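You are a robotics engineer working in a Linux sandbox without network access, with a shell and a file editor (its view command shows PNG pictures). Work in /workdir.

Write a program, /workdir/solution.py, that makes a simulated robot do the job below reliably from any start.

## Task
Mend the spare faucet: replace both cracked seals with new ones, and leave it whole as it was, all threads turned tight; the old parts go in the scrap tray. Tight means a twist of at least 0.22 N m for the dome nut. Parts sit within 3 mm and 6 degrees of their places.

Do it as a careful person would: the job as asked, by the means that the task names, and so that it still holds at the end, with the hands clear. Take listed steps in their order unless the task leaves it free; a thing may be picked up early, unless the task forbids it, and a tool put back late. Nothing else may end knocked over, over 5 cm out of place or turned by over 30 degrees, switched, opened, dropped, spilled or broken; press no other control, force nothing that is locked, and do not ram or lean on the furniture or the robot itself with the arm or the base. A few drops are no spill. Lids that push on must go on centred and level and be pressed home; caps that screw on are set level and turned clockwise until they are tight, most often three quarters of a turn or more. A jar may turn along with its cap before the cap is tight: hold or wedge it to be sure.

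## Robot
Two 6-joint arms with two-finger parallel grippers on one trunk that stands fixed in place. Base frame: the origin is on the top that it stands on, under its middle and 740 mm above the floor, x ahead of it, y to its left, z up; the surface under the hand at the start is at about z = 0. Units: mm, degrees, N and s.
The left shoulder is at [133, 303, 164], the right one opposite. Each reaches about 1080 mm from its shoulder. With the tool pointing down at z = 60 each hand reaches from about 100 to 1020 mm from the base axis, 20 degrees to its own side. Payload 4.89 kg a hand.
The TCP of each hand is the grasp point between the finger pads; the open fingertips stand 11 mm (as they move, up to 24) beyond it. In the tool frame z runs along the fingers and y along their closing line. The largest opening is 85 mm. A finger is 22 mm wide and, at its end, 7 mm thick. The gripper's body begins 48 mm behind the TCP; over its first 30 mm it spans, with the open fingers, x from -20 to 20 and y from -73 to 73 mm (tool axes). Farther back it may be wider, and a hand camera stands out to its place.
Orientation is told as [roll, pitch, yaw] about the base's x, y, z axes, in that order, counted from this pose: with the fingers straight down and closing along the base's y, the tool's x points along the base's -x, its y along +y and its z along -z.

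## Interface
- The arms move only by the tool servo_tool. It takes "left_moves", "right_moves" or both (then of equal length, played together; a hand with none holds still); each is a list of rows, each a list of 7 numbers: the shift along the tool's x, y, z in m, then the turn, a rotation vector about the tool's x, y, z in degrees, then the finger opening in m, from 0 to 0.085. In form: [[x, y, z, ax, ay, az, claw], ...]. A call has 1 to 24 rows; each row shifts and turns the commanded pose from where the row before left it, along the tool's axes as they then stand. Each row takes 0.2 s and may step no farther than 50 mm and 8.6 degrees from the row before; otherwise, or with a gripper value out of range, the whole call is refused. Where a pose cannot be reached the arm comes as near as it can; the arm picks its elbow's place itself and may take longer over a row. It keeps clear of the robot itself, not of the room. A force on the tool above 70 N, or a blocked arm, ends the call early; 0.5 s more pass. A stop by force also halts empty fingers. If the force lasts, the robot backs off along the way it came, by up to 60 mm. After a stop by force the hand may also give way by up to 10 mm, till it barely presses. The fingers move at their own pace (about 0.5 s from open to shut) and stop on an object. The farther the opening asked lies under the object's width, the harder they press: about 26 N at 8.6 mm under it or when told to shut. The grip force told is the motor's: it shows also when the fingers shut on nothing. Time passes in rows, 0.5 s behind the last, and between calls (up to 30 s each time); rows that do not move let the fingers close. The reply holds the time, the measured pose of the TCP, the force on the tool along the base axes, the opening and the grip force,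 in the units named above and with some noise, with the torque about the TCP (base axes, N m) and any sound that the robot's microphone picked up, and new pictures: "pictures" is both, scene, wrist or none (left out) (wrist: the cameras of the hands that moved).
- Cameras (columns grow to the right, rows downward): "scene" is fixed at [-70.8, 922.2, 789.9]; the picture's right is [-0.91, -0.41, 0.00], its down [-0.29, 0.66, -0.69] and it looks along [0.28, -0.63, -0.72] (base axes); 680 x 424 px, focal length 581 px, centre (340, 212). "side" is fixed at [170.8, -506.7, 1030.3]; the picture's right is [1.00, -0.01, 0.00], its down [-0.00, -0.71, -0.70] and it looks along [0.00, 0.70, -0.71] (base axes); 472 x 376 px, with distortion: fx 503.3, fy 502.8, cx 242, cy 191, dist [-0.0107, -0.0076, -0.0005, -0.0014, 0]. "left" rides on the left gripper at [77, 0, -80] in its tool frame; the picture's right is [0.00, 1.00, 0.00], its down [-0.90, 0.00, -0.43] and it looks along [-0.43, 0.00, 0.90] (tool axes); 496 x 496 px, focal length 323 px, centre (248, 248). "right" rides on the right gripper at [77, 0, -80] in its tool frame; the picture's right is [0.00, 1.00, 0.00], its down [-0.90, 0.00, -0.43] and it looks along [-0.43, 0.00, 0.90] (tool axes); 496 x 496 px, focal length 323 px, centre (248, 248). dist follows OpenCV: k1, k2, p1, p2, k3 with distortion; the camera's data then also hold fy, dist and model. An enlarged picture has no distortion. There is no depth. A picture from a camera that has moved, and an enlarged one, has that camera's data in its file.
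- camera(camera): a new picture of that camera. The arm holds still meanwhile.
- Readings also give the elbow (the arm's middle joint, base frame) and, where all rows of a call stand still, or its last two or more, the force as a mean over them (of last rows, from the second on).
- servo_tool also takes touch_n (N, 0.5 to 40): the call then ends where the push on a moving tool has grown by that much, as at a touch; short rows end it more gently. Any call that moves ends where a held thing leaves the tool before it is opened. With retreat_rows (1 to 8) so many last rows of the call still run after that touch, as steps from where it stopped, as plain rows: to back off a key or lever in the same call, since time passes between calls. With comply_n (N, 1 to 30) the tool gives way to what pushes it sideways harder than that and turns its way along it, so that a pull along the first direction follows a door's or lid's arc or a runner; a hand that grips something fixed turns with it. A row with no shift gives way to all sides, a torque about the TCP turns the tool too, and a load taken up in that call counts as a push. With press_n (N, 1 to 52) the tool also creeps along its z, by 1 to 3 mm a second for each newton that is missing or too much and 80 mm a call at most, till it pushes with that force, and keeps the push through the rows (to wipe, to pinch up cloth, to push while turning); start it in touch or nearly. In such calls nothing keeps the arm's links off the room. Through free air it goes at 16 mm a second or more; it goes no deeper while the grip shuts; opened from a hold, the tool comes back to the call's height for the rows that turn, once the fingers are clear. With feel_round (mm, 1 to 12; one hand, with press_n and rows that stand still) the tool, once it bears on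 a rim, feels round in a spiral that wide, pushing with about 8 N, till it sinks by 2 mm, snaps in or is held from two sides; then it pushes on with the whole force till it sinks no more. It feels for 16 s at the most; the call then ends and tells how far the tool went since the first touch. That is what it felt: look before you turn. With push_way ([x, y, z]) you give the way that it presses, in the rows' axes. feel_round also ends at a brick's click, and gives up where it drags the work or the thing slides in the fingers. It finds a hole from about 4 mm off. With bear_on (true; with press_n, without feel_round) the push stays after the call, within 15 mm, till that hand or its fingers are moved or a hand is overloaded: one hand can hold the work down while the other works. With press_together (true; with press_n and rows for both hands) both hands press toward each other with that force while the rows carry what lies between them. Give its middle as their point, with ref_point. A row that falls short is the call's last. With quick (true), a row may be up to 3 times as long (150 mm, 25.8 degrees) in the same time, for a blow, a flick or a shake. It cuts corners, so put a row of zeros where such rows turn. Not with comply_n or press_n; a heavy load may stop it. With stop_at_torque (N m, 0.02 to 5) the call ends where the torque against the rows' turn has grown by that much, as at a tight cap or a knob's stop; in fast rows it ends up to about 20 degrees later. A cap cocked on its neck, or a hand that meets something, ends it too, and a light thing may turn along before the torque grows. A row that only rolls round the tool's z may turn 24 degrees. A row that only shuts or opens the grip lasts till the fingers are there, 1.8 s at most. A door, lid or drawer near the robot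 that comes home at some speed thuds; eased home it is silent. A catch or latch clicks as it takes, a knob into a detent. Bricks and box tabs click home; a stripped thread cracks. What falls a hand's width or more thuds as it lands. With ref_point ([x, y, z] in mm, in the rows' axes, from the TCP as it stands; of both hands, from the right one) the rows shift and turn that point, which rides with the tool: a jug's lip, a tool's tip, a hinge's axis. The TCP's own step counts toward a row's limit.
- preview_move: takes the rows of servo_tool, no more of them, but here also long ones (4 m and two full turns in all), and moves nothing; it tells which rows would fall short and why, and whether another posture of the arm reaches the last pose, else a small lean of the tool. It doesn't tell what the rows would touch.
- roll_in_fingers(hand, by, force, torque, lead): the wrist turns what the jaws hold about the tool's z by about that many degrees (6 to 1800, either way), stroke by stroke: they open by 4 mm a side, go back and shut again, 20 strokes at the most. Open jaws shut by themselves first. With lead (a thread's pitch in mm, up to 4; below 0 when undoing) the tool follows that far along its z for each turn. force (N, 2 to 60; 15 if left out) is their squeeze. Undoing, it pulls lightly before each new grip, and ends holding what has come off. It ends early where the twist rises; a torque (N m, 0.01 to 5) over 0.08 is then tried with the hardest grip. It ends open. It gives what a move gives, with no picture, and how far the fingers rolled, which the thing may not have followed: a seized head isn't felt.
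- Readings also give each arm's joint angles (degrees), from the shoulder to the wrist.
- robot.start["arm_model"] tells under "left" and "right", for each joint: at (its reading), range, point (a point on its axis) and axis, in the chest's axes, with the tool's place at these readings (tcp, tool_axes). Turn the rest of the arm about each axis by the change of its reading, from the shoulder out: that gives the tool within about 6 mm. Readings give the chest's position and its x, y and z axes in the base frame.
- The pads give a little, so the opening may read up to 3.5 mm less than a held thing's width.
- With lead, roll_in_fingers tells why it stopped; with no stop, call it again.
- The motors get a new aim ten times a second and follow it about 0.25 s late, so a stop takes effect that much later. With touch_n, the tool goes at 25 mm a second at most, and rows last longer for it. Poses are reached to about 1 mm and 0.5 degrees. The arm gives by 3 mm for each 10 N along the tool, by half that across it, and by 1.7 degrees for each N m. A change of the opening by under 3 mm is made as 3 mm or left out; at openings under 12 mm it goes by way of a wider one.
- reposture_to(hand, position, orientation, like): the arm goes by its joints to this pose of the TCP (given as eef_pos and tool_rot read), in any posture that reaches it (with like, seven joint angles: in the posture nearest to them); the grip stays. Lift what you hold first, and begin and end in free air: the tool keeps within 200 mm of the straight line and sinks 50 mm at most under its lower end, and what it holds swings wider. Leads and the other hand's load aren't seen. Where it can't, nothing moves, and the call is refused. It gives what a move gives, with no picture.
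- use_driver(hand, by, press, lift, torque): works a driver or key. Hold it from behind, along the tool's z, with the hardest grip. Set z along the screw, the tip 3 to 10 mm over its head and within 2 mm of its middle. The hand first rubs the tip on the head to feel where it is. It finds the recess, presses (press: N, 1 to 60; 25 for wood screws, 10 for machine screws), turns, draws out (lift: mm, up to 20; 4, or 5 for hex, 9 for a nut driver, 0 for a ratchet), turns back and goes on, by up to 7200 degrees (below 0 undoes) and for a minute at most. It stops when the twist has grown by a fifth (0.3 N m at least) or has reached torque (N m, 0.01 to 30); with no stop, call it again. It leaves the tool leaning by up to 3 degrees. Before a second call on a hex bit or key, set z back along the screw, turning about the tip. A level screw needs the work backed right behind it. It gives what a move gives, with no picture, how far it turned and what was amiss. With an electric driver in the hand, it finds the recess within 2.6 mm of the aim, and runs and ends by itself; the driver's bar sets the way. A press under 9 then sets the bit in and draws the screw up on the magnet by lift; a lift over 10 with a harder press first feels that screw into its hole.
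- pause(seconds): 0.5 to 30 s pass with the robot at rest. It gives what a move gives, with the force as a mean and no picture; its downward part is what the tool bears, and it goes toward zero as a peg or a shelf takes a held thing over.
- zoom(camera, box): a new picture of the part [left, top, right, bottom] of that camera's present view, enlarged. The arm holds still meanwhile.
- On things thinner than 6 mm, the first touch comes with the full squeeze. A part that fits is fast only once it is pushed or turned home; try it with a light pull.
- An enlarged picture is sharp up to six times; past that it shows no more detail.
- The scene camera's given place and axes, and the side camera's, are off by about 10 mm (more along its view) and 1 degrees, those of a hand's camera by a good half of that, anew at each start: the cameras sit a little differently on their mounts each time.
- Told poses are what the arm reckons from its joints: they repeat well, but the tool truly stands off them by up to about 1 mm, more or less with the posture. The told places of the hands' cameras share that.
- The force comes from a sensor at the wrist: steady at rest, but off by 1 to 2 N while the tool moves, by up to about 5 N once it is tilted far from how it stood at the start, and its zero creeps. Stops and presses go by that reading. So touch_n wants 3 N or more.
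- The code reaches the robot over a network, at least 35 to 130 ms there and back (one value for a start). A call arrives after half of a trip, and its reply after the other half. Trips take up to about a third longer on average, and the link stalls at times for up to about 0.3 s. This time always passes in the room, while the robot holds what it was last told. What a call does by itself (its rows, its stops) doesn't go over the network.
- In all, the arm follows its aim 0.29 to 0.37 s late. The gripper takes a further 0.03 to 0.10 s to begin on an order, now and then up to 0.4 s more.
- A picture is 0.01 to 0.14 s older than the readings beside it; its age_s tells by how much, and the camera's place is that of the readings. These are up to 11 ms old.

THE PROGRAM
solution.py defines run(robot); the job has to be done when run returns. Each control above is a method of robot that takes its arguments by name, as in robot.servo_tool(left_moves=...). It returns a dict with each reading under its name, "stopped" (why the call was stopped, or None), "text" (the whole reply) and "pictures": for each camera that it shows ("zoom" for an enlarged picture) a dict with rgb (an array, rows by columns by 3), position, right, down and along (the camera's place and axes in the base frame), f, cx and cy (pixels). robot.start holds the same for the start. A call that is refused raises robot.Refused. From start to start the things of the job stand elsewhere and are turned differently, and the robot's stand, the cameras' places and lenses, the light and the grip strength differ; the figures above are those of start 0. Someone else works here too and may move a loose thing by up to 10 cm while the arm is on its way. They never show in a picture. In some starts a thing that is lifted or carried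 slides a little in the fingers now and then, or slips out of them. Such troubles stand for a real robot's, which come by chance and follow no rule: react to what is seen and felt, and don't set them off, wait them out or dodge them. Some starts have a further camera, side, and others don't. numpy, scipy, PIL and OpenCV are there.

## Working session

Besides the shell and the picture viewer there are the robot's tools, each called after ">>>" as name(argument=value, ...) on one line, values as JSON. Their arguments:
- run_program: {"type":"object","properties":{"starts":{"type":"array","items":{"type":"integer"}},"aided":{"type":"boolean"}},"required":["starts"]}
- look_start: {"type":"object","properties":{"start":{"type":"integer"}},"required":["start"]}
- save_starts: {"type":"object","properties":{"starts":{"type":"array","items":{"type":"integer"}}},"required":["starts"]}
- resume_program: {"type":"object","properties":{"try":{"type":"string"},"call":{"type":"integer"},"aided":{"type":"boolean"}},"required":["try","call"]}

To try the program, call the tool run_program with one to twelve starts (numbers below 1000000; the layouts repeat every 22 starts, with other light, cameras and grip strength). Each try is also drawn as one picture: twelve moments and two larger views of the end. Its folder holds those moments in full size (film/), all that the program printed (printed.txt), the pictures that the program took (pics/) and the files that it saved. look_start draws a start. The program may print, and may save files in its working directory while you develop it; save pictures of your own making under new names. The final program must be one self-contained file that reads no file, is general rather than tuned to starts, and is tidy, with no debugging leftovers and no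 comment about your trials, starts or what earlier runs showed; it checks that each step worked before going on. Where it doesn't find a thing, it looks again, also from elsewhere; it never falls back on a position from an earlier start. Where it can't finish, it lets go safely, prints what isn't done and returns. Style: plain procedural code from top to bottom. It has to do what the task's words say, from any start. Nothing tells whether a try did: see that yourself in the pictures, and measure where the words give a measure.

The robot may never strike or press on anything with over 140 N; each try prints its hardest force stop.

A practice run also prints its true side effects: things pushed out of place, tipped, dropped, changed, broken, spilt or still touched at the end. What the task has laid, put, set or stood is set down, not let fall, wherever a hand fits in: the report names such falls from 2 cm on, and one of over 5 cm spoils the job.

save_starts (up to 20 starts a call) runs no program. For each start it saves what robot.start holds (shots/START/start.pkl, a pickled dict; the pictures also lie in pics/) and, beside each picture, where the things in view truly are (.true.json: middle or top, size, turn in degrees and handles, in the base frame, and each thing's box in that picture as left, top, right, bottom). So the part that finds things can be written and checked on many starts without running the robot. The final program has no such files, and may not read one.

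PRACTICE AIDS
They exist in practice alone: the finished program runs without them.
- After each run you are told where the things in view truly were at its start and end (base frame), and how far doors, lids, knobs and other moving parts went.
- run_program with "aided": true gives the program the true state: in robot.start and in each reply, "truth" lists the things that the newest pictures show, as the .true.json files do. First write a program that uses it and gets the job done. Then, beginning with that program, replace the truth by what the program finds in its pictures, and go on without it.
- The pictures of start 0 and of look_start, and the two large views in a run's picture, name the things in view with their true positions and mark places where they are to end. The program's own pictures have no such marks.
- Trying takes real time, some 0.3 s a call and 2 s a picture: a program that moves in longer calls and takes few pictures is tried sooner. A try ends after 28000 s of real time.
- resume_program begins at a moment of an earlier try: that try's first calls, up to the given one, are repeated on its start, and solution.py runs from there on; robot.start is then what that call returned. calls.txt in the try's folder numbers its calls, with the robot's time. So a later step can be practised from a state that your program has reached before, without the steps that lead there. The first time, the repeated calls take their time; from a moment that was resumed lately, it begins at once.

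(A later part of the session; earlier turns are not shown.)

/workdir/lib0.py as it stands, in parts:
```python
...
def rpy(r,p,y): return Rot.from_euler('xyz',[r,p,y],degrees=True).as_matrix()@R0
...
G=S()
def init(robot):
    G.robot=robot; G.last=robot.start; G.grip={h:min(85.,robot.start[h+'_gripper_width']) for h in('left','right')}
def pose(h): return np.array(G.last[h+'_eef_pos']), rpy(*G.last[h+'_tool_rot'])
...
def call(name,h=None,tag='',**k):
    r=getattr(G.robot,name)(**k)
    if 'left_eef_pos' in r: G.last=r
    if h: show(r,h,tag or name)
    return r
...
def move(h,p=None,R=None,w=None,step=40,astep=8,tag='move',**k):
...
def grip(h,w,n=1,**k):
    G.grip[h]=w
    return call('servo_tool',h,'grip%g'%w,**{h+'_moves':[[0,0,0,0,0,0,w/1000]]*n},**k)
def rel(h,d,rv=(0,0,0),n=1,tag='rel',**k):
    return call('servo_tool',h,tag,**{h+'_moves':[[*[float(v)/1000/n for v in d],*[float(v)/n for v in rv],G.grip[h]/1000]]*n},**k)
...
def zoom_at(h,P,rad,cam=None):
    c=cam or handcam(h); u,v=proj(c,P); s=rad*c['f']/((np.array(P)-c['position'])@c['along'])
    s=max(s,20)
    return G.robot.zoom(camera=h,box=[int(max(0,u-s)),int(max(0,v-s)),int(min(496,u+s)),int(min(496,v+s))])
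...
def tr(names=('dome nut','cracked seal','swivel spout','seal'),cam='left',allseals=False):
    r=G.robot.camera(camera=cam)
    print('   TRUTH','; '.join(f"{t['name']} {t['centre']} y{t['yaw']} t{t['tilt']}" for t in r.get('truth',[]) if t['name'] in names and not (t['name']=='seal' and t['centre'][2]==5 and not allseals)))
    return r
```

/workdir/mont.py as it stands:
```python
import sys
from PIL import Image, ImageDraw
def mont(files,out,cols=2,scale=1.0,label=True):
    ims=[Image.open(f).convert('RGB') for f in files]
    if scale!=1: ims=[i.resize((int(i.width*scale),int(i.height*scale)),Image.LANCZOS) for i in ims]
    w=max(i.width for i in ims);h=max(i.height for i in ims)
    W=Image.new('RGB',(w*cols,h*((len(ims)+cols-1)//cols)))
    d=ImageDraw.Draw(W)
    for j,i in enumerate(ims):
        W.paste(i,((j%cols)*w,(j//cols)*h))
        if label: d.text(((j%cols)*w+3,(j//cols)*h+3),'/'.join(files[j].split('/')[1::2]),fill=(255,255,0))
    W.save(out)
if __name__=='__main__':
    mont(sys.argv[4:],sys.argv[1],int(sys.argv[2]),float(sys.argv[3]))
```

>>> resume_program(try="008_start7", call=49, aided=true)

```text
start 7: the program ran to its end; ended at 92 s after 28 calls; force stops 0; side effects: fix worn1 is still touched; picture: runs/009_start7/film.png
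truly, at the start (base frame, mm): seal middle [336.0, 232.0, 5.0], turned -139.0 degrees; swivel spout middle [226.0, 555.0, 89.0], turned -114.0 degrees; seal middle [325.0, 151.0, 5.0], turned 162.0 degrees; dome nut middle [255.0, 620.0, 115.0], turned -90.0 degrees; cracked seal middle [255.0, 620.0, 97.0], turned -90.0 degrees; fix scrap top [255.0, 396.0, 4.0], turned 82.0 degrees; vent cap middle [315.0, -75.0, 8.0], turned -90.0 degrees; seedling pot middle [313.0, -155.0, 24.0], turned -90.0 degrees; seedling pot middle [240.0, -115.0, 24.0], turned -90.0 degrees; spares block middle [250.0, 145.0, 10.0], turned -90.0 degrees; seedling pot middle [240.0, -195.0, 24.0], turned -90.0 degrees; leaflet middle [524.0, 312.0, 133.0], turned -103.0 degrees; seedling pot middle [313.0, -235.0, 24.0], turned -90.0 degrees
truly, at the end (base frame, mm): seal middle [336.0, 232.0, 5.0], turned -139.0 degrees; swivel spout middle [227.0, 554.0, 87.0], turned -113.0 degrees; seal middle [325.0, 151.0, 5.0], turned 162.0 degrees; dome nut middle [380.0, 721.0, 14.0], turned 59.0 degrees; cracked seal middle [255.0, 619.0, 145.0], turned -89.0 degrees; fix scrap top [255.0, 396.0, 4.0], turned 82.0 degrees; scrap tray middle [255.0, 396.0, 11.0], turned 82.0 degrees; vent cap middle [315.0, -75.0, 8.0], turned -90.0 degrees; seedling pot middle [313.0, -155.0, 24.0], turned -90.0 degrees; seedling pot middle [240.0, -115.0, 24.0], turned -90.0 degrees; leaflet middle [524.0, 312.0, 133.0], turned -103.0 degrees; spares block middle [250.0, 145.0, 10.0], turned -90.0 degrees; seedling pot middle [240.0, -195.0, 24.0], turned -90.0 degrees; seedling pot middle [313.0, -235.0, 24.0], turned -90.0 degrees
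me nut [380.0, 721.0, 14.0] y59.0 t0; cracked seal [255.0, 619.0, 97.0] y-89.0 t2
move t 79.4 p [254.6, 620.1, 115.9] r [-0.1, 0.2, 65.8] F [0.4, -0.1, 0.6] T [0.03, 0.03, -0.01] w 49.9 0.0 q [-74.6, -28.6, 0.0, 145.8, 117.0, 89.9, -8.8] STOP None
move t 80.3 p [254.7, 620.1, 116.0] r [-0.1, 0.0, 65.8] F [0.6, 0.0, 0.7] T [-0.01, 0.05, 0.0] w 49.9 0.0 q [-74.6, -28.7, 0.0, 145.8, 117.0, 89.9, -8.8] STOP None
grip36 t 81.4 p [255.3, 620.7, 115.2] r [-0.1, 0.1, 65.8] F [-0.2, 0.0, 1.2] T [0.0, -0.05, 0.01] w 36.1 0.1 q [-74.4, -28.4, 0.0, 145.8, 117.4, 89.9, -8.6] STOP None
grip33 t 82.3 p [255.3, 620.7, 115.3] r [-0.1, 0.0, 65.8] F [-0.3, 0.2, 1.0] T [-0.01, -0.04, 0.0] w 36.1 6.7 q [-74.4, -28.4, 0.0, 145.8, 117.4, 89.9, -8.6] STOP None
grip30 t 83.4 p [255.3, 620.7, 115.4] r [-0.1, 0.0, 65.8] F [0.0, 0.2, 0.8] T [0.0, 0.0, 0.0] w 35.6 18.6 q [-74.4, -28.4, 0.0, 145.8, 117.3, 89.9, -8.6] STOP None
   TRUTH swivel spout [227.0, 554.0, 87.0] y-113.0 t2; dome nut [380.0, 721.0, 14.0] y59.0 t0; cracked seal [255.0, 619.0, 98.0] y-89.0 t2
rel t 84.8 p [255.5, 620.5, 117.4] r [-0.1, 0.0, 65.8] F [-0.1, 0.6, -0.4] T [-0.07, -0.04, -0.02] w 35.6 18.9 q [-74.4, -28.6, 0.0, 145.6, 116.9, 89.9, -8.6] STOP None
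rel t 85.8 p [255.5, 620.5, 119.6] r [-0.1, 0.0, 65.8] F [-0.2, 0.0, 0.0] T [0.01, -0.05, 0.0] w 35.6 17.9 q [-74.4, -28.9, 0.0, 145.3, 116.4, 89.9, -8.6] STOP None
rel t 87.0 p [255.3, 620.5, 121.4] r [-0.1, 0.0, 65.8] F [-0.3, 0.4, -0.6] T [-0.08, -0.05, -0.01] w 35.6 18.0 q [-74.4, -29.1, 0.0, 145.1, 115.9, 89.9, -8.6] STOP None
rel t 88.1 p [255.2, 620.2, 123.5] r [-0.1, 0.0, 65.8] F [-0.1, 0.5, -0.2] T [-0.07, -0.03, 0.0] w 35.6 18.2 q [-74.4, -29.3, 0.0, 144.8, 115.5, 89.9, -8.6] STOP None
rel t 89.2 p [255.3, 620.2, 125.7] r [-0.1, 0.0, 65.8] F [-0.1, 0.7, -0.4] T [-0.11, -0.01, 0.0] w 35.6 18.7 q [-74.4, -29.5, 0.0, 144.6, 115.0, 89.9, -8.6] STOP None
rel t 90.3 p [255.3, 620.3, 127.7] r [-0.1, 0.0, 65.8] F [-0.1, 0.4, -0.8] T [-0.05, -0.02, 0.0] w 35.6 18.4 q [-74.4, -29.7, 0.0, 144.3, 114.6, 89.9, -8.6] STOP None
   TRUTH swivel spout [227.0, 554.0, 87.0] y-113.0 t2; dome nut [380.0, 721.0, 14.0] y59.0 t0; cracked seal [255.0, 619.0, 110.0] y-89.0 t2
rel t 92.0 p [255.0, 620.0, 167.5] r [-0.1, 0.0, 65.8] F [-0.4, 0.1, -0.7] T [0.0, -0.09, -0.01] w 29.9 0.7 q [-74.4, -32.9, 0.0, 139.4, 106.5, 89.9, -8.6] STOP None
   TRUTH swivel spout [227.0, 554.0, 87.0] y-113.0 t2; dome nut [380.0, 721.0, 14.0] y59.0 t0; cracked seal [255.0, 619.0, 145.0] y-89.0 t2
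```

```bash
cd /workdir; head -8 runs/009_start7/printed.txt | cut -c1-200; tail -1 runs/009_start7/calls.txt; python3 mont.py pics/m.png 4 0.9 $(ls runs/009_start7/pics/*.png | tail -n 8)
```

```text
move t 66.7 p [255.0, 619.7, 180.2] r [-0.1, -0.3, -150.1] F [-0.3, -0.1, -1.4] T [-0.01, -0.06, 0.01] w 40.0 29.7 q [-74.1, -33.4, 0.0, 137.6, 104.1, 90.3, 135.9] STOP None
move t 70.4 p [380.0, 720.2, 180.3] r [-0.2, -0.1, 90.3] F [-0.3, 0.2, -0.7] T [-0.04, -0.07, -0.01] w 40.0 29.4 q [-61.0, -5.2, 0.0, 120.1, 115.1, 89.8, 29.3] STOP None
move t 71.9 p [379.7, 720.4, 30.4] r [-0.3, -0.1, 90.4] F [0.3, 0.2, -0.5] T [-0.04, 0.01, -0.02] w 40.0 29.1 q [-61.1, 10.4, 0.0, 131.9, 142.5, 89.8, 29.3] STOP None
rel t 73.5 p [380.1, 720.4, 24.8] r [-0.3, -0.1, 90.4] F [0.6, 0.4, 0.5] T [-0.05, 0.02, -0.02] w 40.0 29.5 q [-61.1, 11.2, 0.0, 132.1, 143.5, 89.8, 29.3] STOP stopped in row 5 (left hand): the force 
grip60 t 74.6 p [380.1, 720.4, 24.8] r [-0.3, -0.1, 90.4] F [0.2, 0.2, 0.2] T [-0.03, -0.01, -0.02] w 60.1 0.1 q [-61.1, 11.2, 0.0, 132.1, 143.5, 89.8, 29.3] STOP None
move t 76.3 p [379.6, 720.0, 200.3] r [-0.3, -0.1, 90.4] F [-0.1, 0.4, -0.5] T [-0.04, -0.04, -0.02] w 60.1 0.0 q [-61.1, -6.6, 0.0, 118.1, 111.8, 89.8, 29.4] STOP None
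   TRUTH swivel spout [227.0, 554.0, 87.0] y-113.0 t2; dome nut [380.0, 721.0, 14.0] y59.0 t0; cracked seal [255.0, 619.0, 97.0] y-89.0 t2
move t 78.1 p [255.1, 620.3, 169.3] r [-0.3, -0.2, 65.7] F [-0.3, 0.3, -0.4] T [-0.03, -0.07, -0.01] w 49.9 0.0 q [-74.6, -33.1, 0.0, 139.2, 106.2, 89.7, -8.9] STOP None
77 92.2 s zoom
```

View /workdir/pics/m.png

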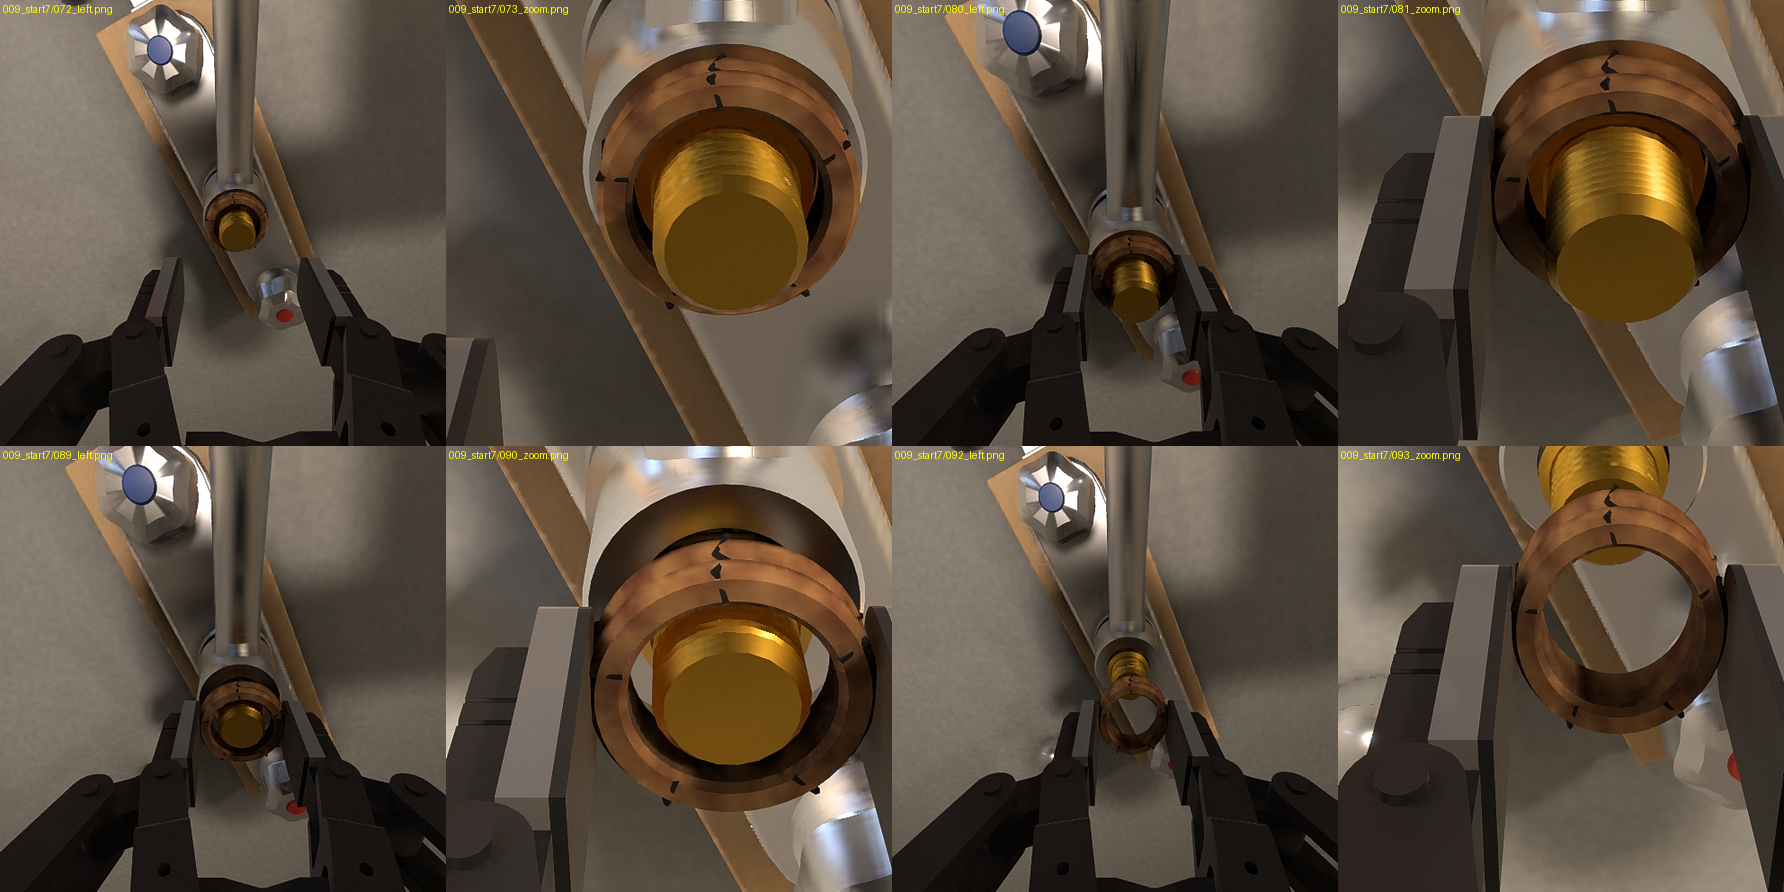

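```bash
cd /workdir; cat > exp.py <<'E'
def run(robot):
    init(robot)
    h='left'; G.grip[h]=30
    if robot.start['time_s']<1:
        move(h,[340,700,250],rpy(0,0,0))
        d=np.array([np.cos(np.radians(-114)),np.sin(np.radians(-114)),0]); s=np.array([-d[1],d[0],0])
        P=np.array([255,620,0])+d*90
        # pinch the tube loosely, lean the tool away from the shoulder
        R=Rot.from_rotvec(np.array([1,1,0])/2**.5*15,degrees=True).as_matrix()@rpy(0,0,66)
        move(h,P+[30,-30,220],R,w=40)
        move(h,P+[0,0,112],R,w=40)
        tr()
        for i in range(12):
            p,_=pose(h)
            move(h,p+s*3,step=1,touch_n=10)
            if i%3==2: tr()
        return
    move(h,[300,500,200])
    move(h,[265,390,200])
    move(h,[265,390,34])
    rel(h,[0,0,12],n=6,touch_n=4)
    grip(h,44)
    move(h,[265,390,200])
    tr()
    move(h,[255,620,170],rpy(0,0,67),w=60)
    tr(); zoom_at(h,[255,620,100],30)
    move(h,[255,620,85])
    grip(h,30)
    tr()
    for i in range(4):
        rel(h,[0,0,-2],n=2)
    rel(h,[0,0,0],[0,0,-60],n=6)
    tr()
    for i in range(7):
        rel(h,[0,0,-10],n=2)
    call('pause',h,seconds=1)
    tr()
E
cat lib0.py exp.py > solution.py
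```

```text
(no output)
```

>>> resume_program(try="009_start7", call=77, aided=true)

```text
start 7: the program ran to its end; ended at 121 s after 28 calls; force stops 0; side effects: none; picture: runs/010_start7/film.png
truly, at the start (base frame, mm): seal middle [336.0, 232.0, 5.0], turned -139.0 degrees; swivel spout middle [226.0, 555.0, 89.0], turned -114.0 degrees; seal middle [325.0, 151.0, 5.0], turned 162.0 degrees; dome nut middle [255.0, 620.0, 115.0], turned -90.0 degrees; cracked seal middle [255.0, 620.0, 97.0], turned -90.0 degrees; fix scrap top [255.0, 396.0, 4.0], turned 82.0 degrees; vent cap middle [315.0, -75.0, 8.0], turned -90.0 degrees; seedling pot middle [313.0, -155.0, 24.0], turned -90.0 degrees; seedling pot middle [240.0, -115.0, 24.0], turned -90.0 degrees; spares block middle [250.0, 145.0, 10.0], turned -90.0 degrees; seedling pot middle [240.0, -195.0, 24.0], turned -90.0 degrees; leaflet middle [524.0, 312.0, 133.0], turned -103.0 degrees; seedling pot middle [313.0, -235.0, 24.0], turned -90.0 degrees
truly, at the end (base frame, mm): seal middle [336.0, 232.0, 5.0], turned -139.0 degrees; swivel spout middle [227.0, 554.0, 87.0], turned -113.0 degrees; seal middle [325.0, 151.0, 5.0], turned 162.0 degrees; dome nut middle [380.0, 721.0, 14.0], turned 59.0 degrees; cracked seal middle [264.0, 388.0, 9.0], turned -91.0 degrees; fix scrap top [255.0, 396.0, 4.0], turned 82.0 degrees; scrap tray middle [255.0, 396.0, 11.0], turned 82.0 degrees; leaflet middle [524.0, 312.0, 133.0], turned -103.0 degrees; spares block middle [250.0, 145.0, 10.0], turned -90.0 degrees; vent cap middle [315.0, -75.0, 8.0], turned -90.0 degrees; seedling pot middle [313.0, -155.0, 24.0], turned -90.0 degrees; seedling pot middle [240.0, -115.0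, 24.0], turned -90.0 degrees; seedling pot middle [240.0, -195.0, 24.0], turned -90.0 degrees; seedling pot middle [313.0, -235.0, 24.0], turned -90.0 degrees
t0; cracked seal [264.0, 388.0, 9.0] y-91.0 t0
rel t 106.0 p [264.4, 421.0, 198.1] r [-0.1, 0.0, 65.8] F [-0.1, 0.0, 0.0] T [0.0, -0.04, 0.0] w 29.7 0.0 q [-41.3, -52.6, 0.0, 140.0, 87.4, 89.9, 24.5] STOP None
rel t 107.1 p [264.5, 420.9, 200.3] r [-0.1, 0.0, 65.8] F [0.0, -0.4, -0.4] T [0.05, -0.03, -0.03] w 29.7 0.0 q [-41.3, -52.5, 0.0, 139.7, 87.1, 89.9, 24.5] STOP None
rel t 108.2 p [264.4, 420.9, 202.0] r [-0.1, 0.0, 65.8] F [-0.4, 0.1, -0.3] T [-0.03, -0.09, -0.03] w 29.7 0.0 q [-41.3, -52.5, 0.0, 139.4, 86.9, 89.9, 24.5] STOP None
rel t 109.3 p [264.4, 420.9, 204.1] r [-0.1, 0.0, 65.8] F [-0.1, -0.3, -0.8] T [0.06, -0.04, -0.01] w 29.7 0.1 q [-41.3, -52.5, 0.0, 139.1, 86.6, 89.9, 24.5] STOP None
rel t 111.2 p [264.3, 420.9, 204.0] r [0.0, -0.1, 126.1] F [-0.5, -0.5, -0.4] T [0.08, -0.1, -0.02] w 29.7 0.2 q [-41.1, -52.4, 0.0, 139.1, 86.7, 90.1, 85.0] STOP None
   TRUTH swivel spout [227.0, 554.0, 87.0] y-113.0 t2; dome nut [380.0, 721.0, 14.0] y59.0 t0; cracked seal [264.0, 388.0, 9.0] y-91.0 t0
rel t 112.4 p [264.6, 420.8, 214.1] r [0.0, -0.1, 125.9] F [-0.3, -0.1, -0.2] T [0.01, -0.04, -0.01] w 29.7 0.0 q [-41.1, -52.2, 0.0, 137.6, 85.3, 90.1, 84.8] STOP None
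rel t 113.5 p [264.4, 420.7, 224.1] r [0.0, -0.1, 125.9] F [-0.2, 0.3, -0.6] T [-0.05, -0.08, -0.03] w 29.7 0.0 q [-41.1, -52.1, 0.0, 136.1, 84.0, 90.1, 84.8] STOP None
rel t 114.6 p [264.3, 420.7, 233.7] r [0.0, -0.1, 125.9] F [-0.5, 0.9, -0.8] T [-0.12, -0.09, -0.02] w 29.7 0.1 q [-41.1, -51.9, 0.0, 134.7, 82.7, 90.1, 84.8] STOP None
rel t 115.7 p [264.3, 420.8, 244.1] r [0.0, -0.1, 125.9] F [-0.5, 0.0, -0.2] T [-0.01, -0.1, -0.02] w 29.7 0.0 q [-41.1, -51.6, 0.0, 133.1, 81.5, 90.1, 84.8] STOP None
rel t 116.8 p [264.4, 420.7, 253.5] r [0.0, -0.1, 125.9] F [-0.2, -0.4, -1.1] T [0.04, -0.06, -0.03] w 29.7 0.0 q [-41.1, -51.4, 0.0, 131.7, 80.3, 90.1, 84.8] STOP None
rel t 118.0 p [264.2, 420.5, 264.4] r [0.0, -0.1, 125.9] F [0.2, 0.2, -0.3] T [-0.02, 0.01, 0.0] w 29.7 0.0 q [-41.0, -51.0, 0.0, 130.0, 79.0, 90.1, 84.9] STOP None
rel t 119.1 p [264.1, 420.6, 273.9] r [0.0, -0.1, 125.9] F [-0.4, -0.1, 0.1] T [0.03, -0.09, 0.0] w 29.7 0.1 q [-41.0, -50.7, 0.0, 128.5, 77.8, 90.1, 84.9] STOP None
pause t 120.7 p [264.2, 420.7, 273.9] r [0.0, -0.1, 125.9] F [-0.4, -0.1, 0.0] T [0.02, -0.08, 0.0] w 29.7 0.0 q [-41.0, -50.7, 0.0, 128.5, 77.8, 90.1, 84.9] STOP None
   TRUTH swivel spout [227.0, 554.0, 87.0] y-113.0 t2; dome nut [380.0, 721.0, 14.0] y59.0 t0; cracked seal [264.0, 388.0, 9.0] y-91.0 t0
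```

>>> run_program(starts=[7], aided=true)

```text
start 7: the program ran to its end; ended at 24 s after 20 calls; force stops 0; side effects: fix swivel is still touched; picture: runs/011_start7/film.png
truly, at the start (base frame, mm): seal middle [336.0, 232.0, 5.0], turned -139.0 degrees; swivel spout middle [226.0, 555.0, 89.0], turned -114.0 degrees; seal middle [325.0, 151.0, 5.0], turned 162.0 degrees; dome nut middle [255.0, 620.0, 115.0], turned -90.0 degrees; cracked seal middle [255.0, 620.0, 97.0], turned -90.0 degrees; fix scrap top [255.0, 396.0, 4.0], turned 82.0 degrees; vent cap middle [315.0, -75.0, 8.0], turned -90.0 degrees; seedling pot middle [313.0, -155.0, 24.0], turned -90.0 degrees; seedling pot middle [240.0, -115.0, 24.0], turned -90.0 degrees; spares block middle [250.0, 145.0, 10.0], turned -90.0 degrees; seedling pot middle [240.0, -195.0, 24.0], turned -90.0 degrees; leaflet middle [524.0, 312.0, 133.0], turned -103.0 degrees; seedling pot middle [313.0, -235.0, 24.0], turned -90.0 degrees
truly, at the end (base frame, mm): seal middle [336.0, 232.0, 5.0], turned -139.0 degrees; swivel spout middle [242.0, 550.0, 89.0], turned -101.0 degrees; seal middle [325.0, 151.0, 5.0], turned 162.0 degrees; dome nut middle [255.0, 620.0, 116.0], turned -79.0 degrees; cracked seal middle [256.0, 619.0, 97.0], turned -77.0 degrees; fix scrap top [255.0, 396.0, 4.0], turned 82.0 degrees; scrap tray middle [255.0, 396.0, 11.0], turned 82.0 degrees; leaflet middle [524.0, 312.0, 133.0], turned -103.0 degrees; vent cap middle [315.0, -75.0, 8.0], turned -90.0 degrees; spares block middle [250.0, 145.0, 10.0], turned -90.0 degrees; seedling pot middle [313.0, -155.0, 24.0], turned -90.0 degrees; seedling pot middle [240.0, -115.0, 24.0], turned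 -90.0 degrees; seedling pot middle [240.0, -195.0, 24.0], turned -90.0 degrees; seedling pot middle [313.0, -235.0, 24.0], turned -90.0 degrees
 -0.01] w 40.0 0.1 q [-57.2, -44.9, 0.0, 153.5, 111.9, 104.7, 8.4] STOP None
move t 8.9 p [223.5, 534.6, 111.6] r [14.1, -5.3, 65.4] F [-0.4, -0.1, 0.5] T [-0.01, -0.09, -0.03] w 40.0 0.1 q [-56.3, -44.2, 0.0, 153.3, 112.1, 104.7, 9.4] STOP None
move t 10.4 p [226.8, 533.9, 111.5] r [14.1, -5.3, 65.3] F [0.1, -0.2, -0.2] T [0.04, 0.0, -0.02] w 40.0 0.1 q [-55.2, -43.2, 0.0, 153.1, 112.5, 104.8, 10.4] STOP None
   TRUTH swivel spout [226.0, 555.0, 89.0] y-114.0 t0; dome nut [255.0, 620.0, 115.0] y-90.0 t0; cracked seal [255.0, 620.0, 97.0] y-90.0 t0
move t 12.0 p [229.1, 532.3, 112.3] r [14.1, -5.3, 65.4] F [0.1, 0.3, -0.2] T [-0.04, 0.02, -0.02] w 40.0 0.1 q [-54.3, -42.8, 0.0, 152.8, 112.5, 104.8, 11.4] STOP None
move t 13.5 p [230.9, 531.5, 112.2] r [14.3, -5.3, 65.2] F [-6.8, 2.8, -0.3] T [-0.02, 0.05, -0.08] w 41.1 2.8 q [-53.5, -42.1, 0.0, 152.6, 112.8, 105.1, 12.1] STOP None
move t 15.0 p [231.9, 530.9, 111.9] r [14.6, -5.2, 65.2] F [-12.2, 3.3, 1.1] T [-0.04, 0.13, -0.09] w 42.0 6.3 q [-52.8, -41.4, 0.0, 152.5, 113.0, 105.3, 12.8] STOP None
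   TRUTH swivel spout [227.0, 555.0, 89.0] y-114.0 t0; dome nut [255.0, 620.0, 115.0] y-90.0 t0; cracked seal [255.0, 620.0, 97.0] y-90.0 t0
move t 16.7 p [234.3, 529.7, 112.0] r [14.5, -5.2, 65.2] F [-12.2, 3.7, 1.5] T [-0.05, 0.06, -0.09] w 41.6 6.0 q [-52.1, -41.0, 0.0, 152.3, 113.1, 105.3, 13.5] STOP None
move t 18.2 p [237.5, 527.8, 112.2] r [14.5, -5.2, 65.2] F [-11.7, 2.1, 1.9] T [0.01, 0.09, -0.08] w 41.6 5.8 q [-51.0, -40.2, 0.0, 152.0, 113.2, 105.3, 14.6] STOP None
move t 19.7 p [239.9, 526.8, 112.3] r [14.6, -5.2, 65.2] F [-11.6, 2.3, 1.2] T [0.01, 0.01, -0.06] w 41.6 5.3 q [-50.1, -39.4, 0.0, 151.7, 113.4, 105.4, 15.6] STOP None
   TRUTH swivel spout [233.0, 552.0, 89.0] y-109.0 t0; dome nut [255.0, 620.0, 115.0] y-84.0 t0; cracked seal [256.0, 619.0, 97.0] y-85.0 t0
move t 21.3 p [242.9, 525.6, 112.5] r [14.5, -5.3, 65.4] F [-8.8, 4.4, -1.0] T [-0.02, 0.0, 0.02] w 41.1 4.0 q [-49.3, -38.8, 0.0, 151.4, 113.6, 105.4, 16.7] STOP None
move t 22.9 p [245.6, 524.6, 112.7] r [14.6, -5.2, 65.4] F [-9.7, 2.5, 1.4] T [-0.06, -0.03, 0.06] w 41.1 4.1 q [-48.5, -38.0, 0.0, 151.2, 113.8, 105.4, 17.5] STOP None
move t 24.4 p [250.2, 522.4, 113.1] r [14.3, -5.4, 65.4] F [-2.4, 2.1, 1.0] T [0.0, -0.01, -0.01] w 40.5 1.8 q [-47.3, -37.2, 0.0, 150.8, 114.1, 105.3, 18.7] STOP None
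   TRUTH swivel spout [242.0, 550.0, 89.0] y-101.0 t0; dome nut [255.0, 620.0, 116.0] y-79.0 t0; cracked seal [256.0, 619.0, 97.0] y-77.0 t0
```

```bash
cd /workdir; head -16 runs/010_start7/printed.txt | cut -c1-400
```

```text
move t 93.7 p [300.0, 499.9, 199.8] r [0.1, -0.1, 65.8] F [0.1, 0.0, 0.0] T [-0.02, 0.0, -0.01] w 29.9 1.1 q [-50.3, -40.3, 0.0, 137.1, 96.9, 90.1, 15.5] STOP None
move t 95.0 p [264.7, 390.7, 199.5] r [0.0, -0.2, 65.8] F [-0.2, 0.2, 0.3] T [-0.03, -0.05, -0.01] w 29.9 1.1 q [-32.1, -51.8, 0.0, 139.7, 88.0, 90.1, 33.8] STOP None
move t 96.5 p [264.5, 389.7, 95.7] r [0.0, 0.0, 65.8] F [0.2, -0.1, 0.1] T [0.02, 0.0, 0.0] w 29.9 0.8 q [-32.0, -48.9, 0.0, 154.5, 105.6, 90.0, 33.8] STOP None
     ["left hand out of reach, approached as far as the arm can: row 4 (row 4: the arm would meet the robot's body; short by 28.0 mm and 0.0 degrees)"]
rel t 98.4 p [264.6, 389.9, 94.5] r [0.0, 0.0, 65.8] F [-0.1, -0.4, 0.5] T [0.06, -0.04, -0.01] w 29.9 1.2 q [-32.0, -48.8, 0.0, 154.7, 105.9, 90.0, 33.8] STOP None
grip44 t 99.6 p [264.6, 389.9, 94.5] r [0.0, 0.0, 65.8] F [-0.3, -0.3, 0.5] T [0.05, -0.07, -0.01] w 43.6 0.0 q [-32.0, -48.8, 0.0, 154.7, 105.9, 90.0, 33.8] STOP None
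move t 100.9 p [265.2, 389.8, 200.3] r [-0.1, -0.1, 65.8] F [0.2, 0.6, -0.1] T [-0.08, -0.01, -0.03] w 43.6 0.0 q [-32.0, -51.9, 0.0, 139.6, 87.8, 90.0, 33.8] STOP None
   TRUTH swivel spout [227.0, 554.0, 87.0] y-113.0 t2; dome nut [380.0, 721.0, 14.0] y59.0 t0; cracked seal [264.0, 388.0, 9.0] y-91.0 t0
move t 102.5 p [264.2, 419.4, 196.3] r [-0.1, 0.0, 65.8] F [-0.8, 0.1, 0.3] T [-0.01, -0.16, -0.02] w 59.6 0.0 q [-40.9, -52.6, 0.0, 140.2, 87.6, 90.0, 24.9] STOP None
     ["left hand out of reach, approached as far as the arm can: row 1 (row 1: the arm would meet the robot's body; short by 8.0 mm and 0.0 degrees)"]
   TRUTH swivel spout [227.0, 554.0, 87.0] y-113.0 t2; dome nut [380.0, 721.0, 14.0] y59.0 t0; cracked seal [264.0, 388.0, 9.0] y-91.0 t0
move t 103.6 p [263.7, 420.2, 196.1] r [-0.1, 0.0, 65.8] F [-0.9, 0.3, 0.0] T [-0.04, -0.17, -0.01] w 59.6 0.0 q [-41.3, -52.8, 0.0, 140.3, 87.5, 89.9, 24.5] STOP None
     ["left hand out of reach, approached as far as the arm can: row 1 (row 1: the arm would meet the robot's body; short by 37.0 mm and 0.0 degrees)"]
grip30 t 104.7 p [264.4, 421.0, 196.3] r [-0.1, 0.0, 65.8] F [-0.3, -0.1, -0.8] T [0.01, -0.09, -0.01] w 29.7 0.0 q [-41.3, -52.6, 0.0, 140.2, 87.7, 89.9, 24.5] STOP None
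   TRUTH swivel spout [227.0, 554.0, 87.0] y-113.0 t2; dome nut [380.0, 721.0, 14.0] y59.0 t0; cracked seal [264.0, 388.0, 9.0] y-91.0 t0
rel t 106.0 p [264.4, 421.0, 198.1] r [-0.1, 0.0, 65.8] F [-0.1, 0.0, 0.0] T [0.0, -0.04, 0.0] w 29.7 0.0 q [-41.3, -52.6, 0.0, 140.0, 87.4, 89.9, 24.5] STOP None
```

```bash
cd /workdir; cat >> lib0.py <<'E'
def long_rows(h,poses,w):
    p0,Ra=pose(h); rows=[]
    for p,R in poses:
        p=np.array(p,float)
        rv=Rot.from_matrix(Ra.T@R).as_rotvec(degrees=True)
        rows.append([*map(float,Ra.T@(p-p0)/1000),*map(float,rv),w/1000]); p0,Ra=p,R
    return rows
def preview(h,poses,w):
    return G.robot.preview_move(**{h+'_moves':long_rows(h,poses,w)})
E
cat > exp.py <<'E'
import time
def run(robot):
    init(robot)
    h='left'
    move(h,[380,560,330],rpy(0,0,0))
    for yaw in (-90,-45,0,45,90,135,179):
      for w in (40,85):
        t=time.time()
        r=preview(h,[([380,560,300],rpy(0,0,yaw)),([255,520,300],rpy(0,0,yaw)),([255,520,20],rpy(0,0,yaw))],w)
        print(yaw,w,r['text'],round(time.time()-t,2))
    print(r)
E
cat lib0.py exp.py > solution.py
```

```text
(no output)
```

>>> run_program(starts=[0])

```text
start 0: the program ran to its end; ended at 3 s after 15 calls; force stops 0; side effects: fix swivel is still touched; picture: runs/012_start0/film.png
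truly, at the start (base frame, mm): seal middle [78.0, 102.0, 5.0], turned 112.0 degrees; swivel spout middle [226.0, 455.0, 89.0], turned -114.0 degrees; seal middle [356.0, 307.0, 5.0], turned 36.0 degrees; dome nut middle [255.0, 520.0, 115.0], turned -90.0 degrees; cracked seal middle [255.0, 520.0, 97.0], turned -90.0 degrees; fix scrap top [138.0, 256.0, 4.0], turned -43.0 degrees; spares block middle [250.0, 45.0, 10.0], turned -90.0 degrees; leaflet middle [577.0, 265.0, 133.0], turned -99.0 degrees; vent cap middle [315.0, -175.0, 8.0], turned -90.0 degrees; seedling pot middle [240.0, -215.0, 24.0], turned -90.0 degrees; seedling pot middle [313.0, -255.0, 24.0], turned -90.0 degrees
truly, at the end (base frame, mm): seal middle [78.0, 102.0, 5.0], turned 112.0 degrees; swivel spout middle [226.0, 455.0, 89.0], turned -114.0 degrees; seal middle [356.0, 307.0, 5.0], turned 36.0 degrees; dome nut middle [255.0, 520.0, 115.0], turned -89.0 degrees; cracked seal middle [255.0, 520.0, 97.0], turned -90.0 degrees; fix scrap top [138.0, 256.0, 4.0], turned -43.0 degrees; spares block middle [250.0, 45.0, 10.0], turned -90.0 degrees; leaflet middle [577.0, 265.0, 133.0], turned -99.0 degrees; vent cap middle [315.0, -175.0, 8.0], turned -90.0 degrees; seedling pot middle [240.0, -215.0, 24.0], turned -90.0 degrees; seedling pot middle [313.0, -255.0, 24.0], turned -90.0 degrees
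ould meet the robot's body; short by 69.0 mm and 0.0 degrees; no clear posture reaches the last pose from here; it does with the tool turned by [-15.0, 0.0, 0.0] degrees about the base axes) 0.36
45 85 left hand would fall short: row 3 (row 3: the arm would meet the robot's body; short by 69.0 mm and 0.0 degrees; no clear posture reaches the last pose from here; it does with the tool turned by [-15.0, 0.0, 0.0] degrees about the base axes) 0.28
90 40 left hand would fall short: row 3 (row 3: the arm would meet the robot's body; short by 57.0 mm and 0.0 degrees; no clear posture reaches the last pose from here; it does with the tool turned by [-15.0, 0.0, 0.0] degrees about the base axes) 0.31
90 85 left hand would fall short: row 3 (row 3: the arm would meet the robot's body; short by 57.0 mm and 0.0 degrees; no clear posture reaches the last pose from here; it does with the tool turned by [-15.0, 0.0, 0.0] degrees about the base axes) 0.32
135 40 left hand would fall short: row 3 (row 3: the arm would meet the robot's body; short by 38.0 mm and 0.0 degrees; no clear posture reaches the last pose from here; it does with the tool turned by [-15.0, 0.0, 0.0] degrees about the base axes) 0.38
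135 85 left hand would fall short: row 3 (row 3: the arm would meet the robot's body; short by 38.0 mm and 0.0 degrees; no clear posture reaches the last pose from here; it does with the tool turned by [-15.0, 0.0, 0.0] degrees about the base axes) 0.4
179 40 left hand would fall short: row 3 (row 3: the arm would meet the robot's body; short by 38.0 mm and 0.0 degrees; no clear posture reaches the last pose from here; it does with the tool turned by [15.0, 0.0, 0.0] degrees about the base axes) 0.34
179 85 left hand would fall short: row 3 (row 3: the arm would meet the robot's body; short by 38.0 mm and 0.0 degrees; no clear posture reaches the last pose from here; it does with the tool turned by [15.0, 0.0, 0.0] degrees about the base axes) 0.32
{'stopped': None, 'text': "left hand would fall short: row 3 (row 3: the arm would meet the robot's body; short by 38.0 mm and 0.0 degrees; no clear posture reaches the last pose from here; it does with the tool turned by [15.0, 0.0, 0.0] degrees about the base axes)", 'left hand would fall short': "row 3 (row 3: the arm would meet the robot's body; short by 38.0 mm and 0.0 degrees; no clear posture reaches the last pose from here; it does with the tool turned by [15.0, 0.0, 0.0] degrees about the base axes)", 'pictures': {}}
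```

```bash
cd /workdir; sed -E 's/left hand would fall short: //; s/; no clear posture reaches the last pose from here//; s/it does with the tool turned by//' runs/012_start0/printed.txt | cut -c1-220 | head -15
```

```text
move t 1.4 p [406.2, 551.7, 326.2] r [0.0, -0.4, -0.2] F [0.3, 0.0, 0.2] T [0.01, 0.05, -0.02] w 85.2 0.1 q [-42.3, -20.4, 0.0, 109.6, 89.5, 89.7, -42.5] STOP stopped in row 3 (left hand): the arm was blocked (upper arm 
     ['the left upper arm leant on something, up to 65 N', 'hardest press of base, trunk or arm so far: 64 N', 'stops so far: 1']
-90 40 row 3 (row 3: the arm would meet the robot's body; short by 38.0 mm and 0.0 degrees;  [0.0, 15.0, 0.0] degrees about the base axes) 0.44
-90 85 row 3 (row 3: the arm would meet the robot's body; short by 38.0 mm and 0.0 degrees;  [0.0, 15.0, 0.0] degrees about the base axes) 0.62
-45 40 row 3 (row 3: the arm would meet the robot's body; short by 38.0 mm and 0.0 degrees;  [-11.0, 11.0, 0.0] degrees about the base axes) 0.35
-45 85 row 3 (row 3: the arm would meet the robot's body; short by 38.0 mm and 0.0 degrees;  [-11.0, 11.0, 0.0] degrees about the base axes) 0.31
0 40 row 3 (row 3: the arm would meet the robot's body; short by 38.0 mm and 0.0 degrees;  [-15.0, 0.0, 0.0] degrees about the base axes) 0.32
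0 85 row 3 (row 3: the arm would meet the robot's body; short by 38.0 mm and 0.0 degrees;  [-15.0, 0.0, 0.0] degrees about the base axes) 0.31
45 40 row 3 (row 3: the arm would meet the robot's body; short by 69.0 mm and 0.0 degrees;  [-15.0, 0.0, 0.0] degrees about the base axes) 0.36
45 85 row 3 (row 3: the arm would meet the robot's body; short by 69.0 mm and 0.0 degrees;  [-15.0, 0.0, 0.0] degrees about the base axes) 0.28
90 40 row 3 (row 3: the arm would meet the robot's body; short by 57.0 mm and 0.0 degrees;  [-15.0, 0.0, 0.0] degrees about the base axes) 0.31
90 85 row 3 (row 3: the arm would meet the robot's body; short by 57.0 mm and 0.0 degrees;  [-15.0, 0.0, 0.0] degrees about the base axes) 0.32
135 40 row 3 (row 3: the arm would meet the robot's body; short by 38.0 mm and 0.0 degrees;  [-15.0, 0.0, 0.0] degrees about the base axes) 0.38
135 85 row 3 (row 3: the arm would meet the robot's body; short by 38.0 mm and 0.0 degrees;  [-15.0, 0.0, 0.0] degrees about the base axes) 0.4
179 40 row 3 (row 3: the arm would meet the robot's body; short by 38.0 mm and 0.0 degrees;  [15.0, 0.0, 0.0] degrees about the base axes) 0.34
```

View /workdir/runs/012_start0/film.png

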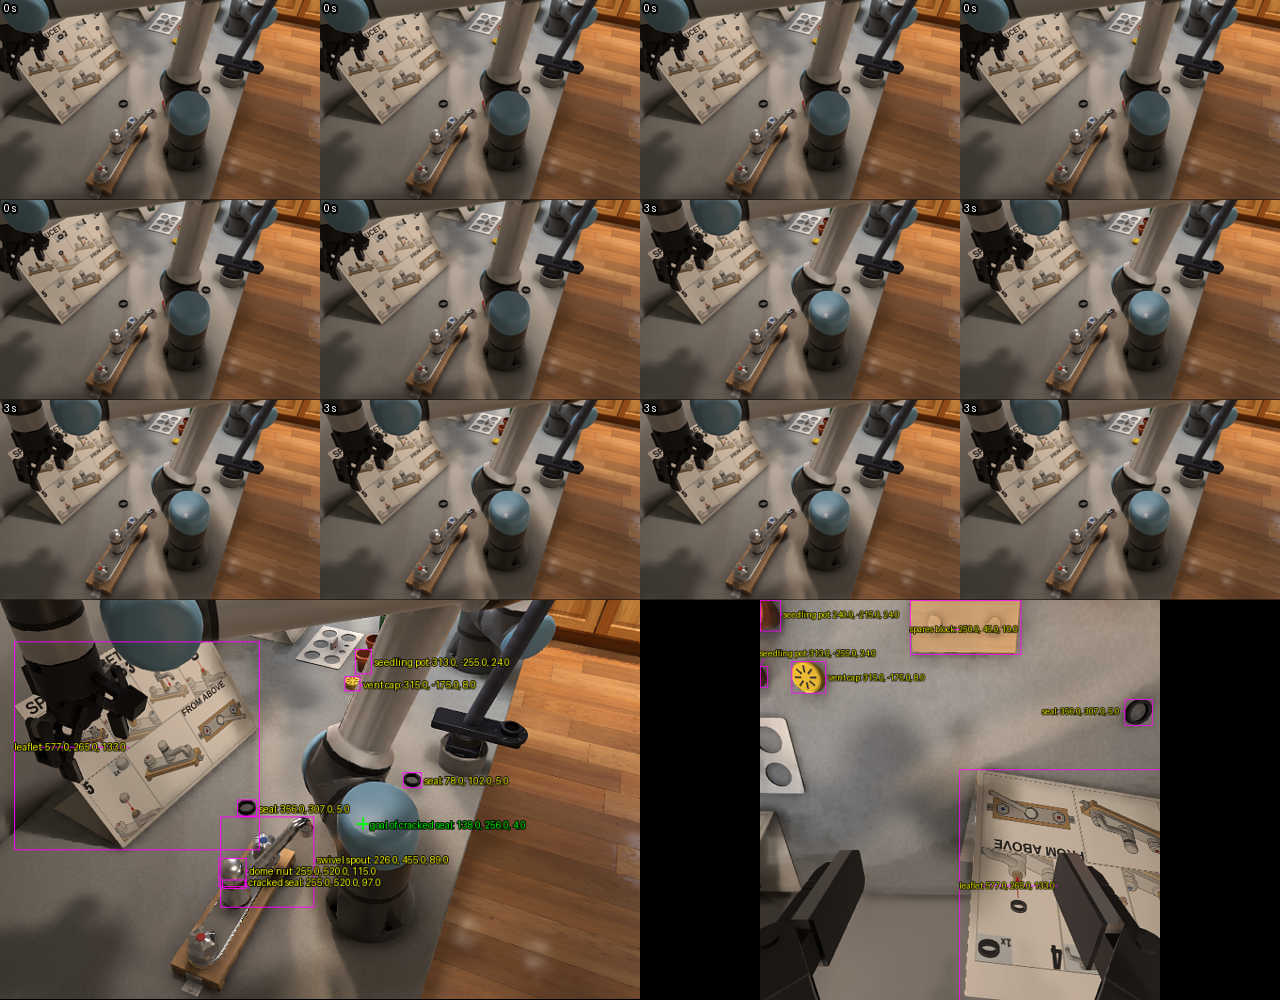

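```bash
cd /workdir; sed -n 76,86p runs/010_start7/calls.txt
cat > exp.py <<'E'
def run(robot):
    init(robot)
    h='left'; G.grip[h]=60
    move(h,[320,450,220])
    move(h,[320,620,220])
    move(h,[255,620,170],rpy(0,0,67),w=60)
    tr(); zoom_at(h,[255,620,100],30)
    move(h,[255,620,85])
    grip(h,30)
    tr()
    for i in range(2):
        rel(h,[0,0,-2],n=2)
    rel(h,[0,0,0],[0,0,-90],n=9)
    tr()
    for i in range(7):
        rel(h,[0,0,-10],n=2)
    call('pause',h,seconds=1)
    tr()
    move(h,[300,800,160])
    tr()
    move(h,[300,800,60])
    rel(h,[0,0,40],n=12,touch_n=4)
    tr()
    robot.camera(camera='scene')
E
cat lib0.py exp.py > solution.py
```

```text
76 92.1 s camera
77 92.2 s zoom
78 93.7 s servo_tool
79 95.0 s servo_tool
80 96.5 s servo_tool
81 98.4 s servo_tool
82 99.6 s servo_tool
83 100.9 s servo_tool
84 101.0 s camera
85 102.5 s servo_tool
86 102.6 s camera
```

>>> resume_program(try="010_start7", call=84, aided=true)

```text
start 7: the program ran to its end; ended at 127 s after 27 calls; force stops 0; side effects: fix swivel is still touched; picture: runs/013_start7/film.png
truly, at the start (base frame, mm): seal middle [336.0, 232.0, 5.0], turned -139.0 degrees; swivel spout middle [226.0, 555.0, 89.0], turned -114.0 degrees; seal middle [325.0, 151.0, 5.0], turned 162.0 degrees; dome nut middle [255.0, 620.0, 115.0], turned -90.0 degrees; cracked seal middle [255.0, 620.0, 97.0], turned -90.0 degrees; fix scrap top [255.0, 396.0, 4.0], turned 82.0 degrees; vent cap middle [315.0, -75.0, 8.0], turned -90.0 degrees; seedling pot middle [313.0, -155.0, 24.0], turned -90.0 degrees; seedling pot middle [240.0, -115.0, 24.0], turned -90.0 degrees; spares block middle [250.0, 145.0, 10.0], turned -90.0 degrees; seedling pot middle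 [240.0, -195.0, 24.0], turned -90.0 degrees; leaflet middle [524.0, 312.0, 133.0], turned -103.0 degrees; seedling pot middle [313.0, -235.0, 24.0], turned -90.0 degrees
truly, at the end (base frame, mm): seal middle [336.0, 232.0, 5.0], turned -139.0 degrees; swivel spout middle [378.0, 781.0, 28.0], turned -12.0 degrees; seal middle [325.0, 151.0, 5.0], turned 162.0 degrees; dome nut middle [416.0, 812.0, 14.0], turned 21.0 degrees; cracked seal middle [255.0, 620.0, 49.0], turned -89.0 degrees; cracked seal middle [264.0, 388.0, 9.0], turned -91.0 degrees; fix scrap top [255.0, 396.0, 4.0], turned 82.0 degrees; vent cap middle [315.0, -75.0, 8.0], turned -90.0 degrees; seedling pot middle [313.0, -155.0, 24.0], turned -90.0 degrees; scrap tray middle [255.0, 396.0, 11.0], turned 82.0 degrees; seedling pot middle [240.0, -115.0, 24.0], turned -90.0 degrees; spares block middle [250.0, 145.0, 10.0], turned -90.0 degrees; seedling pot middle [240.0, -195.0, 24.0], turned -90.0 degrees; leaflet middle [524.0, 312.0, 133.0], turned -103.0 degrees; seedling pot middle [313.0, -235.0, 24.0], turned -90.0 degrees
1.0, 14.0] y59.0 t0; cracked seal [264.0, 388.0, 9.0] y-91.0 t0
rel t 113.9 p [254.8, 620.1, 97.5] r [-0.1, -0.3, 157.1] F [0.4, -0.3, -5.7] T [-0.03, 0.04, 0.01] w 44.4 32.7 q [-74.2, -26.4, 0.0, 148.0, 121.8, 90.3, 82.9] STOP None
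rel t 115.0 p [254.9, 619.8, 106.3] r [-0.1, -0.3, 157.0] F [0.1, 0.5, -7.6] T [-0.09, -0.08, 0.0] w 44.4 33.0 q [-74.1, -27.5, 0.0, 147.0, 119.6, 90.3, 82.9] STOP None
rel t 116.2 p [255.4, 619.9, 115.8] r [-0.1, -0.2, 157.1] F [1.7, 0.0, -9.7] T [0.05, -0.15, 0.03] w 44.4 32.5 q [-74.1, -28.7, 0.0, 145.9, 117.4, 90.2, 83.0] STOP None
rel t 117.3 p [256.5, 619.6, 127.6] r [-0.1, 0.0, 157.0] F [5.0, -4.2, -6.9] T [-0.05, -0.08, 0.0] w 44.4 32.9 q [-74.0, -29.7, 0.0, 144.4, 114.8, 90.0, 83.0] STOP None
rel t 118.4 p [257.8, 619.2, 137.3] r [-0.2, 0.2, 157.0] F [8.2, -3.1, -5.8] T [-0.11, -0.2, 0.03] w 44.0 33.4 q [-74.0, -30.7, 0.0, 143.3, 112.8, 89.8, 83.1] STOP None
rel t 119.5 p [257.6, 618.8, 148.0] r [0.0, 0.1, 156.9] F [7.1, -4.7, -4.4] T [-0.14, -0.14, -0.03] w 43.6 32.2 q [-73.9, -31.5, 0.0, 141.9, 110.4, 89.9, 83.0] STOP None
rel t 120.6 p [256.6, 619.2, 158.2] r [-0.1, 0.2, 156.9] F [6.4, -3.0, -5.1] T [-0.15, -0.25, -0.04] w 43.6 33.0 q [-74.1, -32.3, 0.0, 140.6, 108.4, 89.8, 82.8] STOP None
pause t 122.2 p [256.6, 619.2, 158.3] r [-0.1, 0.2, 156.9] F [6.5, -3.1, -4.5] T [-0.15, -0.23, -0.03] w 43.6 32.5 q [-74.2, -32.3, 0.0, 140.6, 108.4, 89.8, 82.8] STOP None
   TRUTH swivel spout [327.0, 600.0, 108.0] y-13.0 t40; dome nut [380.0, 721.0, 14.0] y59.0 t0; cracked seal [264.0, 388.0, 9.0] y-91.0 t0
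move t 124.0 p [299.1, 800.6, 161.6] r [0.0, -0.3, 156.9] F [-0.6, -1.0, -0.7] T [-0.01, -0.04, -0.06] w 43.1 32.8 q [-75.1, -2.2, 0.0, 120.4, 118.3, 90.3, 81.9] STOP None
   TRUTH swivel spout [353.0, 790.0, 85.0] y-4.0 t63; dome nut [415.0, 811.0, 14.0] y20.0 t0; cracked seal [264.0, 388.0, 9.0] y-91.0 t0
move t 125.4 p [299.9, 800.9, 59.8] r [-0.3, -0.2, 157.0] F [-0.6, 0.0, -0.5] T [-0.01, -0.09, 0.01] w 42.9 33.2 q [-75.1, 7.8, 0.0, 128.5, 136.7, 90.1, 82.0] STOP None
rel t 127.2 p [299.8, 801.0, 45.8] r [-0.3, -0.2, 157.0] F [-0.5, 0.0, 0.7] T [0.01, -0.15, 0.02] w 42.9 32.7 q [-75.0, 9.6, 0.0, 129.3, 139.3, 90.2, 81.9] STOP stopped in row 6 (left hand): the force on the tool changed by as much as was asked; the commanded pose now lies on the row's line, as far along as the tool got
   TRUTH swivel spout [378.0, 781.0, 28.0] y-12.0 t13; dome nut [416.0, 812.0, 14.0] y21.0 t0; cracked seal [264.0, 388.0, 9.0] y-91.0 t0
```

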